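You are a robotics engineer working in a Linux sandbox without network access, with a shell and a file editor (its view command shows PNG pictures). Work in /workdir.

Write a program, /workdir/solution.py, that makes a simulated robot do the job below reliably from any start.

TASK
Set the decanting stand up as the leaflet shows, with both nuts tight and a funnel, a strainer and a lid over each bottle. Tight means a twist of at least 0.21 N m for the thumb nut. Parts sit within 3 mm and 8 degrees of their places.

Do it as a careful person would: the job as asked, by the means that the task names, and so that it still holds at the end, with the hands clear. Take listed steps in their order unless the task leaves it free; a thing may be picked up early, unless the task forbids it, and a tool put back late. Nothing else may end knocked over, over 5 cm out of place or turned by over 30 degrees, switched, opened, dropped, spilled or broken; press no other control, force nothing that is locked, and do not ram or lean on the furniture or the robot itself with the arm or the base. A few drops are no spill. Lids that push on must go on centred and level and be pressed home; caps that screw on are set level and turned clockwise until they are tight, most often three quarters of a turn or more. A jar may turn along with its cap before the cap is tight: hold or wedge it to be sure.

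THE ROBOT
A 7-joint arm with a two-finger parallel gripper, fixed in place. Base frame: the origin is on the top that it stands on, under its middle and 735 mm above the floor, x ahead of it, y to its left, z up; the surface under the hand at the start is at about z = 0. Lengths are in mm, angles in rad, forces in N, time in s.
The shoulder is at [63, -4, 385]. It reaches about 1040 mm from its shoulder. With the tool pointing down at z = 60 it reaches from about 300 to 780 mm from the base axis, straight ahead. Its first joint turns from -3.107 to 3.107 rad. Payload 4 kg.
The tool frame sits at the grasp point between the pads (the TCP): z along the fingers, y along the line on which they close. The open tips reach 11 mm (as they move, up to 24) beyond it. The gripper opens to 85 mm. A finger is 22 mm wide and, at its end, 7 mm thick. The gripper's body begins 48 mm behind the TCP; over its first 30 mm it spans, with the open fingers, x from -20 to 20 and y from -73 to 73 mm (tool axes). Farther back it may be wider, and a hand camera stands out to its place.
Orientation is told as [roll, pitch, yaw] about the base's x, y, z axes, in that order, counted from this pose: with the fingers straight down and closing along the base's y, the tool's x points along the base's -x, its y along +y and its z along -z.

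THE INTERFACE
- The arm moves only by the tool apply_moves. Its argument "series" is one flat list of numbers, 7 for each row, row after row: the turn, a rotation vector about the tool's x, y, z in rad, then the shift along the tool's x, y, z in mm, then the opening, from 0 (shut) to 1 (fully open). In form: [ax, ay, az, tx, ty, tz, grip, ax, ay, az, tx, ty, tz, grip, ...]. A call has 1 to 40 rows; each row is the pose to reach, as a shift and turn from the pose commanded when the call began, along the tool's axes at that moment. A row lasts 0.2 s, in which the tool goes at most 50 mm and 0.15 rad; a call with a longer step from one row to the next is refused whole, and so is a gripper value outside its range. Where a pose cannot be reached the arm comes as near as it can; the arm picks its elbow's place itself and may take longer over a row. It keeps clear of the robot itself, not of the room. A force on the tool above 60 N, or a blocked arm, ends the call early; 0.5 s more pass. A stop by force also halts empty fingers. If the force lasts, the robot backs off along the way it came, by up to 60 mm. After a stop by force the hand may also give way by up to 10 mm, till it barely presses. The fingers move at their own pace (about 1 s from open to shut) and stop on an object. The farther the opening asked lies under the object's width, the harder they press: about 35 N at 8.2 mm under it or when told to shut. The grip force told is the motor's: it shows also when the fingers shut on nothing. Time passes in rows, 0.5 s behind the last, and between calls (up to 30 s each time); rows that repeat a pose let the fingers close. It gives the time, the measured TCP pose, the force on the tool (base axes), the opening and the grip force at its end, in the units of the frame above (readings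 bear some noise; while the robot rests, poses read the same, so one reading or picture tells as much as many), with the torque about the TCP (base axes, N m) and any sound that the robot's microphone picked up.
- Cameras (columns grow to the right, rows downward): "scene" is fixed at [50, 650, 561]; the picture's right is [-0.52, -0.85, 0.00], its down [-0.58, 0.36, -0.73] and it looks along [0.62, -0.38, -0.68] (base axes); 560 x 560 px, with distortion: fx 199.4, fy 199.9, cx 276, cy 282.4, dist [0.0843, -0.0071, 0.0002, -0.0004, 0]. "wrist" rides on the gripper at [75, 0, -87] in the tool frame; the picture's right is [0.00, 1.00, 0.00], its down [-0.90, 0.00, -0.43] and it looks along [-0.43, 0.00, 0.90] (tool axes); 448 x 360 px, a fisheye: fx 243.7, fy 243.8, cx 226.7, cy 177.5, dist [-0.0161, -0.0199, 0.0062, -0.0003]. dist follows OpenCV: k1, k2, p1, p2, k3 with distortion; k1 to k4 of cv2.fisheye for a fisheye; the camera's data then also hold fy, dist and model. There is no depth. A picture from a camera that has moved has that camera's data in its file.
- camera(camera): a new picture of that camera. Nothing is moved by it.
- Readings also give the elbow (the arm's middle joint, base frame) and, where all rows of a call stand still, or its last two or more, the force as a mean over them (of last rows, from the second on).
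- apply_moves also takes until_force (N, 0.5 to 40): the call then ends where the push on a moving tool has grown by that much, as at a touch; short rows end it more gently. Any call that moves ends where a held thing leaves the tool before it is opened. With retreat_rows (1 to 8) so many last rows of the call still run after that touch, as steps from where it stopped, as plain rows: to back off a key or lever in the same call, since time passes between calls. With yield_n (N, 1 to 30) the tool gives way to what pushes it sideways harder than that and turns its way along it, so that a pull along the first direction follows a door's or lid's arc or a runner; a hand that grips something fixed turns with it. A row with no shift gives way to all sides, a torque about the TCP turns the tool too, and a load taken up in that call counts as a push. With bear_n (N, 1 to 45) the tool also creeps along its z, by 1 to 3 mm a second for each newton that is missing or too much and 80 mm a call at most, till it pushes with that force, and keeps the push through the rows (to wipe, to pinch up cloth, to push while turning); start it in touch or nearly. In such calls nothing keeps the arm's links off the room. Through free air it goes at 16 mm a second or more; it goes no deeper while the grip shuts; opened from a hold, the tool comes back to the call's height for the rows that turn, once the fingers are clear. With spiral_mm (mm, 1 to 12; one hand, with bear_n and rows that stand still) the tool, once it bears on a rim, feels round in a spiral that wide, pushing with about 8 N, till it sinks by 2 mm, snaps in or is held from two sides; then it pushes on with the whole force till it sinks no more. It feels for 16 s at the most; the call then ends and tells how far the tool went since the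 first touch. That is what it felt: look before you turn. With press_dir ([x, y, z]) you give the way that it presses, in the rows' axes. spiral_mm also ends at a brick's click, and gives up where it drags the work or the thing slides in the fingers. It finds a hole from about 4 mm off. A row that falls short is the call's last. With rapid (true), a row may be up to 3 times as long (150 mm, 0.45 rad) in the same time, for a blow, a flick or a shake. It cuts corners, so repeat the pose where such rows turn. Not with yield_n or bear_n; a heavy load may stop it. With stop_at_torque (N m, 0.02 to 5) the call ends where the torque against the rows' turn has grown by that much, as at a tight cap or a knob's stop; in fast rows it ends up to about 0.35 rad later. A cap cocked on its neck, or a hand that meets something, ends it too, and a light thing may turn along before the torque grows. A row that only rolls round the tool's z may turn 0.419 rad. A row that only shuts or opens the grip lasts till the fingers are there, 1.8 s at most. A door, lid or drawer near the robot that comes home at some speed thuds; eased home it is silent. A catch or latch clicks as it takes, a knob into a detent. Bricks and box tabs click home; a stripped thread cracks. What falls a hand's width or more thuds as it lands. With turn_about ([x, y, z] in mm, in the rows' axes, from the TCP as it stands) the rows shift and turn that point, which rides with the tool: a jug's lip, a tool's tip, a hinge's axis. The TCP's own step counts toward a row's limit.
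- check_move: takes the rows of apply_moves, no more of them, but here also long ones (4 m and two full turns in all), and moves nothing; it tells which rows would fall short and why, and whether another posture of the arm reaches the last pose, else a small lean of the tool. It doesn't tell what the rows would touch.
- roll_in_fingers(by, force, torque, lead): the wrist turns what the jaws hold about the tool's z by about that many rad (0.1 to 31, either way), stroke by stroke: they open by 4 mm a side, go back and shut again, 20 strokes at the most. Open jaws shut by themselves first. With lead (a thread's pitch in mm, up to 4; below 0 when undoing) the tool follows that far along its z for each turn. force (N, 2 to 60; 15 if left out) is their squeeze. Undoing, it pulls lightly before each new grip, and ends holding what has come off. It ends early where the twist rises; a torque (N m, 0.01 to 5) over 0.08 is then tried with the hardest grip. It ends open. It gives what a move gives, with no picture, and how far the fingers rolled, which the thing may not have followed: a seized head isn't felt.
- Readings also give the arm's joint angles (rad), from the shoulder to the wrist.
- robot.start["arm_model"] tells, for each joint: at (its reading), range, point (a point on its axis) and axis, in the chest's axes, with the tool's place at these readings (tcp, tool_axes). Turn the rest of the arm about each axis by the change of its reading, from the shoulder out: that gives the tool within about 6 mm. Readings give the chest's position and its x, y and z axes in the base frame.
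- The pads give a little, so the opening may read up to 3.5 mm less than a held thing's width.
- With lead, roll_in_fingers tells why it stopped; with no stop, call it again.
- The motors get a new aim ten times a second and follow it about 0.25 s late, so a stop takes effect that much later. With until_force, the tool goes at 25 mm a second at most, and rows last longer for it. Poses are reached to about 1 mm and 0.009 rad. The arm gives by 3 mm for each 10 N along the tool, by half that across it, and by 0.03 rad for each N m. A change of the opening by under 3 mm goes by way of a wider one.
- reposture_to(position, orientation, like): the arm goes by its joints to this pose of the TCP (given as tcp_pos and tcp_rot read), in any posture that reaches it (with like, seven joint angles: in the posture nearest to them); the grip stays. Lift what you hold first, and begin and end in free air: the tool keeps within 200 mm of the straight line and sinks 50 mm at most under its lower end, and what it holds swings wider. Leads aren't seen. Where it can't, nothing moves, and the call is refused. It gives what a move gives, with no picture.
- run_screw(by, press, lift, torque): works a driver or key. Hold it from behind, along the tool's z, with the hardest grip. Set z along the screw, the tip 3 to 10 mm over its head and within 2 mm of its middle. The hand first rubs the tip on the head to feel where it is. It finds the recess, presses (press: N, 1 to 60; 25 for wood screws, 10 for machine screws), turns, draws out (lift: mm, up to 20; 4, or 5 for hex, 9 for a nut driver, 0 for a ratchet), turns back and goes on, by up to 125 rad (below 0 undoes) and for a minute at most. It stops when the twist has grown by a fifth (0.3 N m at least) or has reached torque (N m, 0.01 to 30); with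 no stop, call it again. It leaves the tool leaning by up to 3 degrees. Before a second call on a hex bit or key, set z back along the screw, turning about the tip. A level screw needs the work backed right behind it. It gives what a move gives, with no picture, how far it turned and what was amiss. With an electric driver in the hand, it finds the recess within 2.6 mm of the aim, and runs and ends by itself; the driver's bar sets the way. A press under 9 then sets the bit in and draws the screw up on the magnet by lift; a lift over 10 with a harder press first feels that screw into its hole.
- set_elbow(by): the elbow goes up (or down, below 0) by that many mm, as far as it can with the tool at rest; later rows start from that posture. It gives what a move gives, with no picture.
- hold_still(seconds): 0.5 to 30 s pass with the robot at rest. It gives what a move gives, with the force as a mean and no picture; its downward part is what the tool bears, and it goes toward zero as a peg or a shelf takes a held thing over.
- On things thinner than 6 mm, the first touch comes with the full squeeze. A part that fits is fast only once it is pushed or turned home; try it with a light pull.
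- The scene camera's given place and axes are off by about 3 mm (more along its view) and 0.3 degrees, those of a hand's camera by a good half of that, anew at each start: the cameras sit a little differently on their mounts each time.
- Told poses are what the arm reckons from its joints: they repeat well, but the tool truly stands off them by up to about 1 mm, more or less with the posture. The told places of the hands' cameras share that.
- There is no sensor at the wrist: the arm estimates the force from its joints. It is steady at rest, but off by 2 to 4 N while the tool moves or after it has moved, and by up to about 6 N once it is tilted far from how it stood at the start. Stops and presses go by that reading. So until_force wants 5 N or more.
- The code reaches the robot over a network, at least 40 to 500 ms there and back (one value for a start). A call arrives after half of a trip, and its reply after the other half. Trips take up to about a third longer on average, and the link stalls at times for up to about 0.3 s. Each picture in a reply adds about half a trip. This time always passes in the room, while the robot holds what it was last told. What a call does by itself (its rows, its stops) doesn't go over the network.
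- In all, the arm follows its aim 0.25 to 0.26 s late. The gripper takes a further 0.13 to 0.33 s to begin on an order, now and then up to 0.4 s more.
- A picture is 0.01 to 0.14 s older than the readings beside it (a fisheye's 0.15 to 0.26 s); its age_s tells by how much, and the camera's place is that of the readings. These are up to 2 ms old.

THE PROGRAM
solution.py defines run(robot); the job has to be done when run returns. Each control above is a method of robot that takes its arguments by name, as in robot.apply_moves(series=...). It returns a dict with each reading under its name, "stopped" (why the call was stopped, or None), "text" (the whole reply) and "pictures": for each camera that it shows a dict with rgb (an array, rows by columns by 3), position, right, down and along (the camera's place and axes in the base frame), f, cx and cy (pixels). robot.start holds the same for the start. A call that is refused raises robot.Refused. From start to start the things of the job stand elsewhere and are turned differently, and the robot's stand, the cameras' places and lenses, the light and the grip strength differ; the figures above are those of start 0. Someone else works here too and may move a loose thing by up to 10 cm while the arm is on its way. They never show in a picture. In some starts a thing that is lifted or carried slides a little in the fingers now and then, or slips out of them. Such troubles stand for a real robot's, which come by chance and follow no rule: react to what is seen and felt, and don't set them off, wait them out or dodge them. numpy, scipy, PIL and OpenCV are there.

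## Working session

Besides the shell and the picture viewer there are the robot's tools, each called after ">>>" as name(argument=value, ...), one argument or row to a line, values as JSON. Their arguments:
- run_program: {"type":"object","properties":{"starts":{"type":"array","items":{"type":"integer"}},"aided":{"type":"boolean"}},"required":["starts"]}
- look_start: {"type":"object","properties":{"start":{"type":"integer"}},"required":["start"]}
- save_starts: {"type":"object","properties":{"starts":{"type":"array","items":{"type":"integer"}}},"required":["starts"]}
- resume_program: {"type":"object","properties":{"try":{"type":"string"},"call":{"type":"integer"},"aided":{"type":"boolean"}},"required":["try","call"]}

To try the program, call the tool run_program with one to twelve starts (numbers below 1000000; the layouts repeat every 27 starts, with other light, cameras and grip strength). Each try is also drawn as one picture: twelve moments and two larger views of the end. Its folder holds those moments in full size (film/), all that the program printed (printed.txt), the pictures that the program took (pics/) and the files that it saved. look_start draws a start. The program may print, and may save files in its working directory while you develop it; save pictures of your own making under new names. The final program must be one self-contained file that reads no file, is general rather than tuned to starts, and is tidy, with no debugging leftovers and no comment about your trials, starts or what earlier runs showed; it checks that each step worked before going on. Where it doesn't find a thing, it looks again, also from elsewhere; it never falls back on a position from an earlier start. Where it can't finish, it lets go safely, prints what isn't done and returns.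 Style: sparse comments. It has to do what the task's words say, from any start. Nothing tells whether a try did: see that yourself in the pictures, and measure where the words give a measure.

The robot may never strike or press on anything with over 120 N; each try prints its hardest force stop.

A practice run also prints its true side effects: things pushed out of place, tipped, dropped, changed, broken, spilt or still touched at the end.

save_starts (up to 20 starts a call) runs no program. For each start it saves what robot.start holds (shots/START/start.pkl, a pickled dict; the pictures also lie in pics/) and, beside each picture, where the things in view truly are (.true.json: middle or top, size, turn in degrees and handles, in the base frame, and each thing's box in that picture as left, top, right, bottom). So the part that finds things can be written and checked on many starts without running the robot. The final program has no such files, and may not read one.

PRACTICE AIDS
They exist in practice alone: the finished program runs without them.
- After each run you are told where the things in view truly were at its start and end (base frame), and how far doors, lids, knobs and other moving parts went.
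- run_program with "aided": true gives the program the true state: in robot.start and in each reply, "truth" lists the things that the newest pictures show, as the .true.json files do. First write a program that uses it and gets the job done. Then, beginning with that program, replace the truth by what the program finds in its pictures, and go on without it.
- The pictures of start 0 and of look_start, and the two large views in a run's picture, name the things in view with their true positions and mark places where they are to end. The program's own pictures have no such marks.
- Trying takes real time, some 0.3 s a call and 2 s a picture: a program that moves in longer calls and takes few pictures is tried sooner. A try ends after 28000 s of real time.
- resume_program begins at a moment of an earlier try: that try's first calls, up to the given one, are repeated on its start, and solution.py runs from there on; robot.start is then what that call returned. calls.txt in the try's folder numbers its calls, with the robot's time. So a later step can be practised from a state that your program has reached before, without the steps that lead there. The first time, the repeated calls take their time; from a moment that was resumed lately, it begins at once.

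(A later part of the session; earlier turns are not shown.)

```bash
cd /workdir && cat src/c_view.py src/d_search.py
```

```text
# ---------------------------------------------------------------- pictures

BINS = 8


def sample(image, uv):
    uv = np.asarray(uv, np.float32)
    flat = uv.reshape(-1, uv.shape[-2], 2)
    values = cv2.remap(image, flat, None, cv2.INTER_LINEAR, borderMode=cv2.BORDER_REPLICATE)
    return values.reshape(uv.shape[:-1] + image.shape[2:])


def blur(image, sigma):
    return cv2.GaussianBlur(image, (0, 0), sigma)


def camera_pose(picture):
    u, _, vt = np.linalg.svd(np.array([picture[k] for k in ('right', 'down', 'along')]).T)
    return pose(picture['position'], u @ vt)


class Mount:
    """The hand camera's pose on the tool, as told and as measured."""

    def __init__(self, told):
        self.told, self.T = told, told


class View:
    def __init__(self, picture, mount, opening):
        self.mount, self.rgb = mount, picture['rgb']
        self.tool = camera_pose(picture) @ inverse(mount.told)
        self.focus = np.array([picture['f'], picture['fy']], np.float32)
        self.middle = np.array([picture['cx'], picture['cy']], np.float32)
        self.dist = [float(k) for k in picture['dist']]
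        self.size = np.array(self.rgb.shape[1::-1])
        self.smooth = blur(self.rgb.astype(np.float32), .7)
        self.free = self.clear_of_hand(opening)
        self.grain = 2.5 * float(np.median(self.slopes()[0][self.free]))
        self.colours = self.sort_colours()

    @property
    def camera(self):
        return self.tool @ self.mount.T

    @property
    def eye(self):
        return self.camera[:3, 3]

    def pixels(self, local):
        r = np.hypot(local[..., 0], local[..., 1]) + 1e-6
        angle = np.minimum(np.arctan2(r, local[..., 2]), 1.5)
        a, k = angle * angle, self.dist
        scale = angle * (1 + a * (k[0] + a * (k[1] + a * (k[2] + a * k[3])))) / r
        return local[..., :2] * scale[..., None] * self.focus + self.middle

    def project(self, points):
        return self.pixels(moved(inverse(self.camera), points))

    def index(self, uv):
        u, v = (np.clip(uv[..., k] + .5, 0, self.size[k] - 1).astype(np.int32) for k in (0, 1))
        return v, u

    def sees(self, uv):
        return self.free[self.index(uv)]

    def clear_of_hand(self, opening):
        dark = (self.smooth.max(2) < 14).astype(np.uint8)
        rows, columns = np.indices(dark.shape)
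        mask = dark & (np.hypot(columns - self.middle[0], rows - self.middle[1]) > .5 * self.size[0])
        mask[[0, -1]], mask[:, [0, -1]] = 1, 1
        mask = cv2.dilate(mask, np.ones((5, 5)))
        for low, high in hand_boxes(opening)[:8]:
            corners = self.pixels(moved(inverse(self.mount.T), box_skin(low - .5, high + .5, 15)))
            cv2.fillConvexPoly(mask, cv2.convexHull(corners.round().astype(np.int32)), 1)
        return cv2.dilate(mask, np.ones((5, 5))) == 0

    def slopes(self):
        """Strength and direction of the colour gradient."""
        gx, gy = (cv2.Sobel(self.smooth, -1, *order, scale=1 / 8) for order in ((1, 0), (0, 1)))
        xx, xy, yy = (gx * gx).sum(2), (gx * gy).sum(2), (gy * gy).sum(2)
        return np.sqrt((xx + yy + np.hypot(xx - yy, 2 * xy)) / 2), np.arctan2(2 * xy, xx - yy) / 2

    def edge_maps(self):
        """The sharp edges, and for each direction how near such an edge each pixel is (both in percent)."""
        strength, angle = self.slopes()
        uv = np.dstack(np.indices(angle.shape)[::-1]).astype(np.float32)
        beside = {k: sample(strength, uv + k * np.dstack([np.cos(angle), np.sin(angle)])) for k in (-3, -1, 1, 3)}
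        crest = self.free & (strength >= beside[1]) & (strength >= beside[-1])
        sharp = np.maximum(strength - .35 * (beside[3] + beside[-3]), 0) ** 4
        edge = 100 * crest.astype(np.float32) * sharp / (sharp + (.75 * self.grain) ** 4)
        maps = [np.minimum(4 * blur(edge * np.exp(3 * np.cos(2 * angle - k * TAU / BINS) - 3), 1.5), 100) for k in range(BINS)]
        return edge.astype(np.uint8), (maps - blur(np.mean(maps, 0), 4)).astype(np.int8)

    def sort_colours(self):
        light = np.log(self.smooth + 6)
        tint = light[..., [0, 2, 1]] - light[..., 1:2] * [1, 1, 0]
        table = self.free & (norm(tint[..., :2] - [-.03, .07]) < .17) & (self.smooth[..., 1] > 70)
        red, blue, bright = np.moveaxis(tint - (np.median(tint[table], 0) if table.any() else [0, 0, 5]), 2, 0)
        hue, vivid = np.degrees(np.arctan2(blue, red)), np.hypot(red, blue)
        tests = {'red': (abs(hue + 15) < 20) & (vivid > .25), 'teal': (abs(hue) > 160) & (vivid > .17),
                 'blue': (abs(hue - 135) < 22) & (vivid > .27), 'brass': (abs(hue + 80) < 14) & (vivid > .45),
                 'wood': (abs(hue + 40) < 40) & (vivid > .17), 'black': (bright < -.5) & (vivid < .3),
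                 'grey': vivid < .17}
        return {name: (test & self.free).astype(np.uint8) for name, test in tests.items()}

    def edges_across(self, uv, normal, reach):
        """Offsets and strengths of the edges on each point's normal."""
        steps = np.arange(-reach - 1, reach + 1.1, .5)
        line = uv[:, None] + steps[:, None] * normal[:, None]
        along = normal[:, None, ::-1] * [1, -1]
        profile = sum(sample(self.smooth, line + k * along) for k in (-1, 0, 1)) / 3
        slope = norm(profile[:, 2:] - profile[:, :-2])
        left, mid, right = slope[:, :-2], slope[:, 1:-1], slope[:, 2:]
        peak = (mid > left) & (mid >= right) & self.sees(line[:, 2:-2])
        offset = steps[2:-2] + .25 * np.where(peak, (right - left) / np.maximum(2 * mid - left - right, 1e-6), 0)
        strength = mid ** 4 / (mid ** 4 + (.8 * self.grain) ** 4)
        return offset, peak * strength * np.sqrt(mid / (mid.max(1, keepdims=True) + 1e-6))


def visible_edges(thing, view, others):
    """Points, pixels, image normals and weights of the thing's edges that the view shows."""
    T = thing.seen_at(view)
    points, tangents, weights = thing.shape.outline(moved(inverse(T), view.eye))
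    points, tangents = moved(T, points), tangents @ T[:3, :3].T
    uv = view.project(points)
    along = view.project(points + .5 * tangents) - uv
    seen = view.sees(uv)
    rays = unit(points - view.eye)
    for other in others:
        if other is not thing:
            T = other.seen_at(view)
            near = seen & (norm(np.cross(moved(T, other.shape.centre) - view.eye, rays)) < other.shape.radius)
            if near.any():
                back = inverse(T)
                seen[near] = ~other.shape.hides(moved(back, points[near]), moved(back, view.eye))
    weights = weights * np.minimum(norm(along) * 2.5, 1)
    return points[seen], uv[seen], unit(along[seen, ::-1] * [1, -1]), weights[seen]


def in_view(thing, view):
    centre = moved(thing.seen_at(view), thing.shape.centre)
    margin = thing.shape.radius / norm(centre - view.eye) * view.focus
    return (abs(view.project(centre) - view.middle) < view.size / 2 + margin).all()


def fit(groups, views, others=(), reaches=(6, 3, 2), mount_spread=None):
    """Moves groups of things till their edges lie on those in the views.

    A group is (things, spread): how far it may shift (x, y, z) and turn (x, y, z) from where it is."""
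    spreads = [spread for _, spread in groups] + ([mount_spread] if mount_spread else [])
    prior = 1 / np.concatenate(spreads) ** 2
    total = np.zeros(len(prior))
    for reach in reaches:
        blocks = []
        for view, (k, (things, _)) in itertools.product(views, enumerate(groups)):
            for thing in things:
                points, uv, normal, weights = visible_edges(thing, view, others) if in_view(thing, view) else [()] * 4
                if len(points) < 4:
                    continue
                pull = np.stack([np.sum((view.project(points + .1 * e) - uv) * normal, 1) for e in (X, Y, Z)], 1) * 10
                axes = view.tool[:3, :3] if thing.held else np.eye(3)
                hub = moved(things[0].seen_at(view), things[0].shape.centre)
                rows = np.zeros((len(points), len(prior)))
                rows[:, 6 * k:6 * k + 6] = np.hstack([pull @ axes, np.cross(points - hub, pull) @ axes])
                if mount_spread:
                    axes = view.camera[:3, :3]
                    rows[:, -6:] = -np.hstack([pull @ axes, np.cross(points - view.eye, pull) @ axes])
                blocks.append((rows, weights, *view.edges_across(uv, normal, reach)))
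        if not blocks:
            return
        rows, weights, offsets, strengths = (np.concatenate(column) for column in zip(*blocks))
        step = np.zeros(len(prior))
        for sigma in np.geomspace(reach / 2, max(reach / 5, .6), 6):
            shares = strengths * np.exp(-.5 * ((offsets - (rows @ step)[:, None]) / sigma) ** 2)
            shares *= (weights / (shares.sum(1) + .15))[:, None] / (2 + sigma ** 2)
            step = np.linalg.solve(rows.T @ (rows * shares.sum(1)[:, None]) + np.diag(prior),
                                   rows.T @ np.sum(shares * offsets, 1) - prior * total)
        total += step
        for (things, _), change in zip(groups, step.reshape(-1, 6)):
            hub = things[0].centre
            for thing in things:
                thing.T = pose(hub + change[:3], turn(change[3:])) @ pose(-hub) @ thing.T
        if mount_spread:
            views[0].mount.T = views[0].mount.T @ pose(step[-6:-3], turn(step[-3:]))


# ---------------------------------------------------------------- finding things

class Clues:
    """The edges and colours of a view that the known things do not explain."""

    def __init__(self, view, known):
        self.view = view
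        covered, traced = np.zeros((2, *view.free.shape), np.uint8)
        for thing in (thing for thing in known if in_view(thing, view)):
            T = thing.seen_at(view)
            for solid in thing.shape.solids:
                if solid is SLAB:
                    points, tangents, _ = solid.outline(moved(inverse(T), view.eye))
                    points = np.vstack([points + k * tangents for k in range(-3, 3)])
                    traced[view.index(view.project(moved(T, points)))] = 1
                else:
                    covered[view.index(view.project(moved(T, solid.skin)))] = 1
        covered = cv2.morphologyEx(covered, cv2.MORPH_CLOSE, np.ones((9, 9)))
        self.open = view.free & (cv2.dilate(covered | traced, np.ones((5, 5))) == 0)
        edge, maps = view.edge_maps
        self.busy = np.minimum(blur(edge * self.open.astype(np.float32), 6) * .09, 1)
        self.maps = np.where(self.open, maps, np.int8(12))
        self.tints = {}

    def tint(self, colour):
        if colour not in self.tints:
            self.tints[colour] = (255 * blur((self.view.colours[colour] & self.open).astype(np.float32), 2)).astype(np.uint8)
        return self.tints[colour]


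def likely_spots(shape, clues, places, allowed):
    """The places (rows by columns of points, 5 mm apart) where the views hint most at the shape."""
    hints, plain = [], shape.colour in ('grey', 'black')
    for height in {LEAFLET: (41,), SLEEVE: (10, 60), FUNNEL: (20, 55), BOTTLE: (16, 55)}.get(shape, (16,)):
        total, weight = 0, 2e-6
        for clue in clues:
            at = clue.view.index(clue.view.project(places + height * Z))
            share = clue.open[at] / norm(places - clue.view.eye) ** 2
            hint = clue.tint(shape.colour)[at] / 255
            total += share * (clue.busy[at] * hint if plain else hint)
            weight += share
        hints.append(total / weight * allowed)
    hint = blur(np.max(hints, 0), 1 if shape.round else 5 if shape is LEAFLET else shape.radius / 15) * allowed
    spots, least = [], .07 if shape.round or plain else .02
    while len(spots) < (12 if shape is BASE else 30 if plain else 6) and hint.max() > least:
        spots.append(places.reshape(-1, 3)[hint.argmax()])
        hint[norm(places - spots[-1]) < (21 if shape.round else 50 if shape is BASE else 70)] = 0
    return [spot[:2] for spot in spots]


def stances(shape, facing):
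    """The ways the shape may rest; the boards face about the way the leaflet does."""
    if shape is LEAFLET:
        return turn(np.outer(np.arange(-2, 1, .025), Z)) @ turn(X * LEAFLET_SLOPE)
    if not shape.round:
        half = .7 if shape.colour == 'wood' else np.pi / 2
        return turn(np.outer(facing + np.arange(-half, half, .07), Z))
    tilts = {BOTTLE: (72, 90), FUNNEL: (60, 76, 180), SLEEVE: (90,), STRAINER: (20, 90, 180),
             NUT: (20, 42, 90, 180), LID: (18, 35, 140, 180)}[shape]
    axes = [Z]
    for tilt in np.radians(tilts):
        ways = heading(span(0, TAU, 8 / (shape.radius * np.sin(tilt) + .01))[1:])
        axes.extend(ways * np.sin(tilt) + Z * np.cos(tilt))
    return tipped(np.array(axes))


def best_clues(clues, point, radius, count):
    ring = point + heading(np.arange(8) * TAU / 8) * radius
    merit = [clue.view.sees(clue.view.project(ring)).mean() ** 2 * (1 + 3 * clue.open[clue.view.index(
        clue.view.project(ring))].mean()) / (norm(point - clue.view.eye) + 100) for clue in clues]
    return [clues[k] for k in np.argsort(merit)[::-1][:count] if merit[k] > .25 * max(merit)]


def side_weights(uv, normal, weights):
    """Weights that sum a score over an outline, and two that tell how one-sided it is."""
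    out = normal * np.sign(np.sum(normal * (uv - uv.mean(-2, keepdims=True)), -1, keepdims=True))
    out = out - (weights[..., None, :] @ out) / (weights.sum(-1)[..., None, None] + 1e-9)
    return np.stack([weights, weights * out[..., 0], weights * out[..., 1]], -2)


def match(shape, clues, spot, floor, axes, reach, step):
    """For each stance, the best pose near the spot and its score."""
    rise = floor - (axes[:, 2] @ (shape.skin[::5] - shape.centre).T).min(1) + (RIB_TOP - BOARD_TOP) * (shape is BAR and floor > 4)
    poses = pose(np.c_[np.tile(spot, (len(axes), 1)), rise] - axes @ shape.centre, axes)
    shifts = grid(*[span(-reach, reach, step)] * 2).astype(np.float32)
    scores = np.zeros((len(axes), len(shifts)))
    for clue in clues:
        view = clue.view
        sketches = [shape.sketch(eye) for eye in moved(inverse(poses), view.eye)]
        points, tangents, weights = (np.array(column) for column in zip(*sketches))
        points = moved(poses, points)
        uv = view.project(points)
        along = view.project(points + tangents @ np.swapaxes(axes, 1, 2)) - uv
        bins = np.round(np.arctan2(-along[..., 0], along[..., 1]) / np.pi * BINS).astype(int) % BINS
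        rates = np.stack([view.project(points + e) - uv for e in (X, Y)], -2).astype(np.float32)
        v, u = view.index(uv.astype(np.float32)[:, :, None] + shifts @ rates)
        tally = side_weights(uv, unit(along[..., ::-1] * [1, -1]), weights).astype(np.float32) @ clue.maps[bins[..., None], v, u]
        scores += (tally[:, 0] - .6 * np.hypot(tally[:, 1], tally[:, 2])) / weights.sum(1)[:, None]
    poses[:, :2, 3] += shifts[scores.argmax(1)]
    return poses, scores.max(1) / len(clues) / 100


def support(thing, views, others):
    """The share of the thing's outline that the views bear out, and the number of points tried."""
    found = tried = 0
    for view in (view for view in views if in_view(thing, view)):
        _, uv, normal, weights = visible_edges(thing, view, others)
        if len(uv):
            offsets, strengths = view.edges_across(uv, normal, 2)
            tally = side_weights(uv, normal, weights) @ (strengths * np.exp(-.5 * offsets ** 2)).max(1)
            found += tally[0] - .6 * norm(tally[1:])
            tried += weights.sum()
    return found / (tried + 10), tried


def colour_share(thing, views):
    shares = []
    for view in views:
        uv = view.project(moved(thing.seen_at(view), thing.shape.skin[::5]))
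        shares.extend(view.colours[thing.shape.colour][view.index(uv)][view.sees(uv)])
    return np.sum(shares) / (len(shares) + 1)


def play(shift, rise, lean, twist=.1):
    """A spread for fit."""
    return shift, shift, rise, lean, lean, twist


def floor_under(points, known, margin=0):
    """The height of the table or board under each point."""
    on = [(abs(moved(inverse(board.T), points)[..., :2]) < SLAB.high[:2] + margin).all(-1)
          for board in known if board.shape.colour == 'wood']
    return BOARD_TOP * np.any(on, 0) + 0 * points[..., 2]


def set_down(thing, known):
    """Takes the error out of a thing's height by resting it on what bears it. Returns whether it stands level."""
    if thing.shape is LEAFLET:
        return False
    floor = 0 if thing.shape.colour == 'wood' else floor_under(thing.centre, known)
    floor = RIB_TOP if thing.shape is BAR and floor else floor
    if thing.tilt < .03 and abs(thing.T[2, 3] - floor) < 5:
        thing.T = pose([*thing.centre[:2], floor], tipped(thing.axis).T @ thing.T[:3, :3])
        return True
    points = moved(thing.T, thing.shape.skin[::3])
    least, most = ((points[:, 2] - floor_under(points, known, margin)).min() for margin in (2, -2))
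    thing.T = pose(-Z * (most if most < 0 else least if 0 < least < 5 else 0)) @ thing.T
    return False


def polish(thing, views, known):
    """Fits a guess to the views and tells how well they bear it out: (rank, share, thing)."""
    shape = thing.shape
    for shift, rise, lean, reaches in ((4, 1.2, .15, (5, 3)), (2, .4, .04, (3, 2))):
        level = set_down(thing, known)
        lean = .02 if shape is LEAFLET else .003 if level else lean
        fit([([thing], play(shift, rise, lean, shift / 30))], views, known, reaches)
    share, tried = support(thing, views, known)
    share *= 1 if shape is LEAFLET else min(1, colour_share(thing, views) / .3)
    return (share - .25 + .05 * level) * tried ** .7, share, thing


def search(shape, axes, clues, spots, known):
    """The best fit of the shape at each promising spot, as (rank, share, thing)."""
    rough = []
    reach, step = (15, 3) if shape.round else (35, 5)
    for spot in spots:
        chosen = best_clues(clues, np.array([*spot, 25]), min(shape.radius, 100), 4)
        if chosen:
            floor = floor_under(np.array([*spot, 0]) + 12 * heading(span(0, TAU, .8)), known).mean()
            poses, scores = match(shape, chosen, spot, floor, axes, reach, step)
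            order = [k for k in np.argsort(-scores)[:3] if scores[k] > .85 * scores.max()]
            if shape.round and 0 not in order and scores[0] > .6 * scores.max():
                order.append(0)
            rough.append((scores.max(), poses[order], [clue.view for clue in chosen]))
    return [max((polish(Thing(shape, T), views, known) for T in poses), key=lambda f: f[0])
            for score, poses, views in sorted(rough, key=lambda r: -r[0])[:5] if score > .09]
```

```bash
cd /workdir && cat src/e_scene.py src/f_room.py src/g_arm.py
```

```text
# ---------------------------------------------------------------- what is where

def overlap(one, other):
    """Whether two things would fill much of the same room."""
    one, other = sorted((one, other), key=lambda thing: thing.shape.radius)
    points = moved(inverse(other.T) @ one.T, one.shape.skin[::9])
    inside = [((points > solid.skin.min(0)) & (points < solid.skin.max(0))).all(1) for solid in other.shape.solids]
    return np.any(inside, 0).mean() > .2


class Scene:
    def __init__(self):
        self.things = [Thing(PEDESTAL, pose())]
        self.bench = None
        self.last_seen, self.confirmed, self.ruled_out = {}, [], []

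    def all(self, *shapes):
        return [thing for thing in self.things if thing.shape in shapes]

    def loose(self, *shapes):
        return [thing for thing in self.all(*shapes) if thing.home is None and not thing.held]

    def stand(self):
        return self.all(BASE) + [thing for thing in self.things if thing.home is not None]

    def missing(self):
        wanted = [TUBE_BOARD, PEG_BOARD, BASE, *STEPS]
        for thing in self.things:
            if thing.shape in wanted:
                wanted.remove(thing.shape)
        return wanted

    def lose(self, thing, place=None):
        self.things.remove(thing)
        self.last_seen[thing.shape] = thing.centre if place is None else place

    def on_bench(self, places):
        x, y, _ = np.moveaxis(moved(inverse(self.bench), places), -1, 0)
        behind_leaflet = (abs(x) < 210) & (y > 0)
        under_robot = (places[..., 0] < 115) & (abs(places[..., 1]) < 210)
        return (x > -560) & (x < 610) & (y > -540) & (y < 195) & ~behind_leaflet & ~under_robot

    def find_leaflet(self, views):
        """Sets the bench frame: on the table under the leaflet's lower edge, y toward the wall."""
        clues = [Clues(view, self.things) for view in views]
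        places = grid(np.arange(-400, 1000., 5), np.arange(-600, 900., 5), [0]).reshape(280, 300, 3)
        spots = likely_spots(LEAFLET, clues, places, norm(places) > 300)
        found = search(LEAFLET, stances(LEAFLET, 0), clues, spots, [])
        _, share, sheet = max(found, key=lambda f: f[1], default=(0, 0, None))
        if share > .4:
            self.things.append(sheet)
            self.bench = pose(sheet.T[:3, 3] * [1, 1, 0], turn(Z * yaw_of(sheet.T)))
        return self.bench is not None

    def candidates(self, views, shapes, around=None, reach=0, upright=False):
        low, high = ((-700, -800), (1100, 900)) if around is None else (around[:2] - reach, around[:2] + reach)
        axes = [np.arange(a, b, 5.) for a, b in zip(low, high)]
        places = grid(*axes, [0]).reshape(*map(len, axes), 3)
        allowed = self.on_bench(places)
        if not (shapes and allowed.any()):
            return []
        rows, columns = allowed.any(1), allowed.any(0)
        places, allowed = places[rows][:, columns], allowed[rows][:, columns]
        clues, found = [Clues(view, self.things) for view in views], []
        for shape in shapes:
            spots = likely_spots(shape, clues, places, allowed)
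            axes = stances(shape, yaw_of(self.bench))[:1 if upright else None]
            found += search(shape, axes, clues, spots, self.things)
        return found

    def adopt(self, found, least):
        for _, share, thing in sorted(found, key=lambda f: -f[1]):
            rivals = [other for other in self.things if other.shape is not LEAFLET and not other.held
                      and (other.shape.colour == 'wood') == (thing.shape.colour == 'wood')]
            rivals += [other for other in self.ruled_out if other.shape is thing.shape]
            if share > least and thing.shape in self.missing() and self.on_bench(thing.centre):
                if not any(overlap(thing, other) for other in rivals):
                    self.things.append(thing)

    def find(self, views, shapes=None, least=.45, **where):
        """Looks for those of the shapes that are missing, on the whole bench or around a point."""
        shapes = [shape for shape in dict.fromkeys(self.missing()) if shapes is None or shape in shapes]
        self.adopt(self.candidates(views, shapes, **where), least)

    def calibrate(self, views):
        """Measures the camera's place on the hand, by the things that stand level at known heights."""
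        level = [thing for thing in self.all(TUBE_BOARD, BASE, *STEPS) if set_down(thing, self.things)]
        fit([([thing], play(3, .1, .001, .03)) for thing in level], views, self.things, (5, 3, 2), (2, 2, 3, .004, .004, .004))

    def survey(self, views):
        self.find(views, (TUBE_BOARD, PEG_BOARD), least=.35)
        self.find(views, (BAR, NEST, LID, NUT), least=.35)
        self.calibrate(views)
        self.find(views, (SLEEVE, FUNNEL, BOTTLE, STRAINER), least=.55, upright=True)
        self.find(views, (BASE,))
        self.find(views, least=.5)
        self.find(views, least=.4)
        self.calibrate(views)

    def review(self, views, place):
        """Forgets the loose things near a place that are not where they were, and looks for what is missing."""
        for thing in self.loose(*STEPS):
            if norm((thing.centre - place)[:2]) < 170:
                trial = Thing(thing.shape, thing.T)
                others = [other for other in self.things if other is not thing]
                fit([([trial], play(2, 1, .03, .03))], views, others, (4, 2))
                share, tried = support(trial, views, others)
                if share < .25 and tried > 50:
                    self.lose(thing)
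        self.find(views, around=place, reach=200)

    def measure(self, part, views):
        """Finds a loose part anew in close views. Returns whether it is still there."""
        self.things.remove(part)
        clues = [Clues(view, self.things) for view in views]
        axes = stances(part.shape, yaw_of(part.T))
        found = search(part.shape, axes, clues, [part.centre[:2]], self.things)
        found.append(polish(Thing(part.shape, part.T), views, self.things))
        if not part.shape.round:
            found.append(polish(Thing(part.shape, found[0][2].T @ pose(axes=turn(.03 * Y))), views, self.things))
        _, share, best = max(found, key=lambda f: f[0])
        self.things.append(part)
        if share < .33:
            self.lose(part)
            return False
        part.T = best.T
        self.confirmed.append(part)
        return True

    def track_stand(self, views, spread=2):
        """Fits the base with all that is on it. Returns how well the views bear that out."""
        stand = self.stand()
        fit([(stand, play(spread, .3, .001, spread / 100))], views, self.things, (2 + 2 * spread, 3, 2))
        shares, tried = np.array([support(thing, views, self.things) for thing in stand]).T
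        return shares @ tried / (tried.sum() + 1)


# ---------------------------------------------------------------- room for the arm

SHOULDER = np.array([60, 0, 385.])
UPPER_ARM, FOREARM, HAND = 421, 314.5, 309.5
REACH = 726
OUTWARD = np.diag([1., -1, -1])


def posture(T):
    """Elbow, wrist, the wrist's bend and its roll for tool poses, with the elbow up."""
    wrist, along = moved(T, -HAND * Z), T[..., :3, 2]
    way, distance = unit(wrist - SHOULDER), norm(wrist - SHOULDER)[..., None]
    out = (UPPER_ARM ** 2 - FOREARM ** 2 + distance ** 2) / (2 * distance)
    elbow = SHOULDER + way * out + unit(Z - way * way[..., 2:]) * np.sqrt(np.maximum(UPPER_ARM ** 2 - out ** 2, 0))
    forearm, side = unit(wrist - elbow), unit(np.cross(Z, way))
    hinge = np.cross(forearm, along)
    hinge = hinge * np.sign(np.sum(hinge * side, -1, keepdims=True) + 1e-9) + .1 * side
    roll = np.arctan2(np.sum(hinge * T[..., :3, 0], -1), -np.sum(hinge * T[..., :3, 1], -1))
    return elbow, wrist, np.arccos(np.clip(np.sum(forearm * along, -1), -1, 1)), roll


def strain(T):
    """How awkward tool poses are for the arm; infinite where they are out of reach."""
    _, wrist, bend, roll = posture(T)
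    distance, tilt = norm(wrist - SHOULDER), np.arccos(np.clip(-T[..., 2, 2], -1, 1))
    cost = (roll / 3) ** 2 + np.maximum(distance - 700, 0) / 30 + .6 * tilt + 3 * np.maximum(tilt - .8, 0)
    cost = cost + 4 * np.maximum(.3 - bend, 0) + 2 * np.maximum(abs(roll) - 2.3, 0)
    cost = cost + np.maximum(270 - distance, 0) / 30 + 2 * (norm(wrist[..., :2] - MAST) < wrist[..., 2] / 3)
    fits = (distance < REACH) & (norm((wrist - SHOULDER)[..., :2]) > 195) & (distance > 238)
    return np.where(fits & (bend < 1.92) & (abs(roll) < 2.8) & (tilt < 1.7), cost, np.inf)


@functools.lru_cache(None)
def hand_points(opening):
    """Points on the hand and wrist, and the height that each must keep."""
    boxes = hand_boxes(opening)
    parts = [(box_skin(*box, 4), 1) for box in boxes[[0, 1, 4, 5]]]
    parts += [(box_skin(*box, 7), 4) for box in boxes[[2, 3, 6, 7, 8, 9, 10]]]
    ring = heading(span(0, TAU, .2))
    parts += [(ring * (40 if z > -140 else 50) + z * Z, 8) for z in span(-100, -360, 9)]
    return np.vstack([points for points, _ in parts]), np.concatenate([np.full(len(p), keep) for p, keep in parts])


class Heights:
    """The height of all that stands on the table, widened by 3, 7 and 14 mm, and by an arm's radius."""
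    CORNER, CELL, CELLS = np.array([-600, -900]), 2, (900, 950)

    def __init__(self, scene, without=()):
        top = np.zeros(self.CELLS, np.float32)
        for thing in scene.things:
            if not thing.held and thing not in without:
                points = moved(thing.T, thing.shape.skin)
                np.maximum.at(top, self.index(points), points[:, 2])
        if scene.bench is not None:
            for x, y, height in (((-210, 210), (150, 200), 265), ((-2000, 2000), (215, 2000), 2000),
                                 ((640, 2000), (-2000, 2000), 2000)):
                corners = moved(scene.bench, grid(x, y, [0])[[0, 1, 3, 2]])
                cv2.fillConvexPoly(top, ((corners[:, :2] - self.CORNER) / self.CELL)[:, ::-1].astype(np.int32), height)
        self.levels = [cv2.dilate(top, cv2.getStructuringElement(cv2.MORPH_ELLIPSE, (n, n))) for n in (3, 7, 15)]
        self.wide = cv2.dilate(np.where(top < 300, top, 0), np.ones((55, 55)))

    def index(self, points):
        return tuple(np.clip((points[..., k] - self.CORNER[k]) / self.CELL, 0, self.CELLS[k] - 1).astype(np.int32)
                     for k in (0, 1))

    def gaps(self, poses, points, keep=0):
        """For each widening and pose, how high the points stay above everything."""
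        points = moved(poses.astype(np.float32), points.astype(np.float32))
        at, height = self.index(points), points[..., 2] - keep
        return np.array([(height - level[at]).min(-1) for level in self.levels])

    def hand_gaps(self, poses, opening):
        elbow, wrist, _, _ = posture(poses)
        arm = wrist + np.linspace(0, 1, 6)[:, None, None] * (elbow - wrist)
        return np.minimum(self.gaps(poses, *hand_points(round(opening))),
                          (arm[..., 2] - self.wide[self.index(arm)]).min(0) - 60)

    def cost(self, poses, *openings):
        """How awkward and cramped tool poses are; infinite where they are impossible."""
        cost = strain(poses)
        for opening in openings:
            fine = np.isfinite(cost)
            if fine.any():
                cost[fine] += cramp(self.hand_gaps(poses[fine], opening))
        return cost


def cramp(gaps):
    return np.where(gaps[0] < 0, np.inf, 1. * (gaps[1] < 0) + .3 * (gaps[2] < 0))


def to_polar(T, roll):
    """Bearing and radius of the wrist, height of the tool, its lean and its roll (the one nearest to roll)."""
    wrist = moved(T, -HAND * Z) - SHOULDER
    bearing = np.arctan2(wrist[1], wrist[0])
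    axes = turn(-Z * bearing) @ T[:3, :3] @ OUTWARD
    lean = tipped(axes[:, 2])
    return np.array([bearing, norm(wrist[:2]), T[2, 3], *turn_of(lean)[:2], roll + wrap(turn_of(lean.T @ axes)[2] - roll)])


def from_polar(rows):
    bearing, radius, height, _, _, roll = rows.T
    axes = turn(np.outer(bearing, Z)) @ turn(np.c_[rows[:, 3:5], 0 * roll]) @ turn(np.outer(roll, Z)) @ OUTWARD
    rise = height - HAND * axes[:, 2, 2] - SHOULDER[2]
    radius = np.minimum(radius, np.sqrt(np.maximum((REACH + 3) ** 2 - rise ** 2, 1)))
    return pose(SHOULDER + heading(bearing) * radius[:, None] + np.outer(rise, Z) + HAND * axes[:, :, 2], axes)


def sweep(start, end, step, swing, bulge=0):
    """Poses from one set of polar values to another, in steps of about that length and angle at most."""
    def between(count):
        shares = np.linspace(0, 1, count + 1)[:, None]
        return from_polar(start + shares * (end - start) + 4 * bulge * shares * (1 - shares) * np.eye(6)[1])

    poses = between(40)
    lengths = norm(np.diff(poses[:, :3, 3], axis=0))
    angles = norm(turn_of(np.swapaxes(poses[:-1, :3, :3], 1, 2) @ poses[1:, :3, :3]))
    return between(int(40 * max(lengths.max() / step, angles.max() / swing)) + 1)[1:]


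# ---------------------------------------------------------------- the arm

class Setback(Exception):
    """A step did not go as planned and may be tried again."""


class Arm:
    def __init__(self, robot):
        self.robot, self.load = robot, None
        self.read(robot.start)
        self.asked = min(self.opening, 85)
        self.mount = Mount(inverse(self.tool) @ camera_pose(robot.start['pictures']['wrist']))

    def read(self, reply):
        self.reply, self.opening, self.joints = reply, reply['opening'], reply['joint angles']
        self.tool = pose(reply['tcp_pos'], Rotation.from_euler('xyz', reply['tcp_rot']).as_matrix() @ np.diag([-1, 1, -1]))
        return reply['stopped']

    def rows(self, poses):
        steps = inverse(self.tool) @ poses
        rows = np.c_[turn_of(steps[:, :3, :3]), steps[:, :3, 3], np.full(len(steps), self.asked / 85)]
        return rows.ravel().tolist()

    def follow(self, poses, **options):
        """Moves through the poses. Returns why it was stopped, if it was."""
        for k in range(0, len(poses), 30):
            part = poses[k:k + 30]
            if k:
                part = np.concatenate([self.line(part[0])[:-1], part])
            stopped = self.read(self.robot.apply_moves(series=self.rows(np.concatenate([part, part[-1:]])), **options))
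            if self.load and self.asked == 0 and self.opening < 6:
                raise Setback(f'the {self.load.shape.name} slipped out of the fingers')
            if stopped or self.off(part[-1]) > 30:
                return stopped or 'fell short'

    def line(self, target, step=40):
        shift, swing = target[:3, 3] - self.tool[:3, 3], turn_of(target[:3, :3] @ self.tool[:3, :3].T)
        shares = span(0, 1, 1 / max(norm(shift) / step, norm(swing) / .13, 1))[1:, None]
        return pose(self.tool[:3, 3] + shares * shift, turn(shares * swing) @ self.tool[:3, :3])

    def off(self, target):
        """How far the tool is from a pose, with turns counted at 100 mm."""
        step = inverse(self.tool) @ target
        return np.hypot(norm(step[:3, 3]), 100 * norm(turn_of(step[:3, :3])))

    def go(self, target, step=40, **options):
        return self.follow(self.line(target, step), **options)

    def settle(self, target, within=.4):
        for _ in range(4):
            if self.off(target) > within and self.go(target):
                break
        return self.off(target)

    def open_to(self, opening):
        self.asked = min(opening, 85)
        self.read(self.robot.apply_moves(series=[0, 0, 0, 0, 0, 0, self.asked / 85] * 2))

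    def look(self):
        return View(self.robot.camera(camera='wrist')['pictures']['wrist'], self.mount, self.opening)

    def clearance(self, poses, heights):
        """How far the hand and its load stay above all near them, and above the table."""
        gaps, lowest = heights.hand_gaps(poses, max(self.opening, self.asked)), poses[:, 2, 3].min() - 24
        if self.load:
            gaps = np.minimum(gaps, heights.gaps(poses @ self.load.T, self.load.shape.skin[::4]))
            lowest = min(lowest, moved(poses @ self.load.T, self.load.shape.skin[::4])[..., 2].min())
        return gaps, lowest

    def route(self, target, heights, step=42, swing=.13):
        """Up, round the shoulder at the least height that clears all, and down to the target."""
        start, end = to_polar(self.tool, self.joints[6]), to_polar(target, posture(target)[3])
        far, best = norm((target - self.tool)[:2, 3]) > 160, (np.inf,)
        for level, bulge in itertools.product(np.arange(min(start[2], end[2]), 500, 20), (0, 80)):
            over = [np.r_[ends[:2], max(ends[2], level), ends[3:]] for ends in (start, end)]
            gaps, lowest = self.clearance(sweep(*over, 14, .12, bulge), heights)
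            faults = (gaps < 15).sum(1) @ [20, 3, 1] + 5 * (far and lowest < 120)
            if faults < best[0]:
                best = faults, over, bulge
            if not faults:
                break
        _, over, bulge = best
        legs = [sweep(a, b, step, swing, c) for a, b, c in zip([start, *over], [*over, end], (0, bulge, 0))
                if abs(a - b).max() > 1e-3]
        return np.concatenate([np.concatenate([leg, leg[-1:]]) for leg in legs] + [target[None]])[:-1 if legs else 1]

    def can_reach(self, poses, heights):
        """Whether the arm can get to the first pose and on through the others."""
        rows = self.rows(np.concatenate([self.route(poses[0], heights, 130, .4), poses]))
        try:
            return 'fall short' not in self.robot.check_move(series=rows)['text']
        except self.robot.Refused:
            return True

    def travel(self, target, heights, exact=True):
        for _ in range(3):
            stopped = self.follow(self.route(target, heights))
            if not stopped and self.off(target) > 3:
                stopped = self.go(target)
            self.raise_elbow()
            if self.off(target) < 5 or not exact and self.off(target) < 60:
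                return
        if exact:
            raise Setback(f'the hand could not get there ({stopped or "fell short"})')

    def raise_elbow(self):
        sag = posture(self.tool)[0][2] - self.reply['elbow'][2]
        if sag > 30 and to_polar(self.tool, 0)[0] < 1.5:
            self.read(self.robot.set_elbow(by=float(sag)))
```

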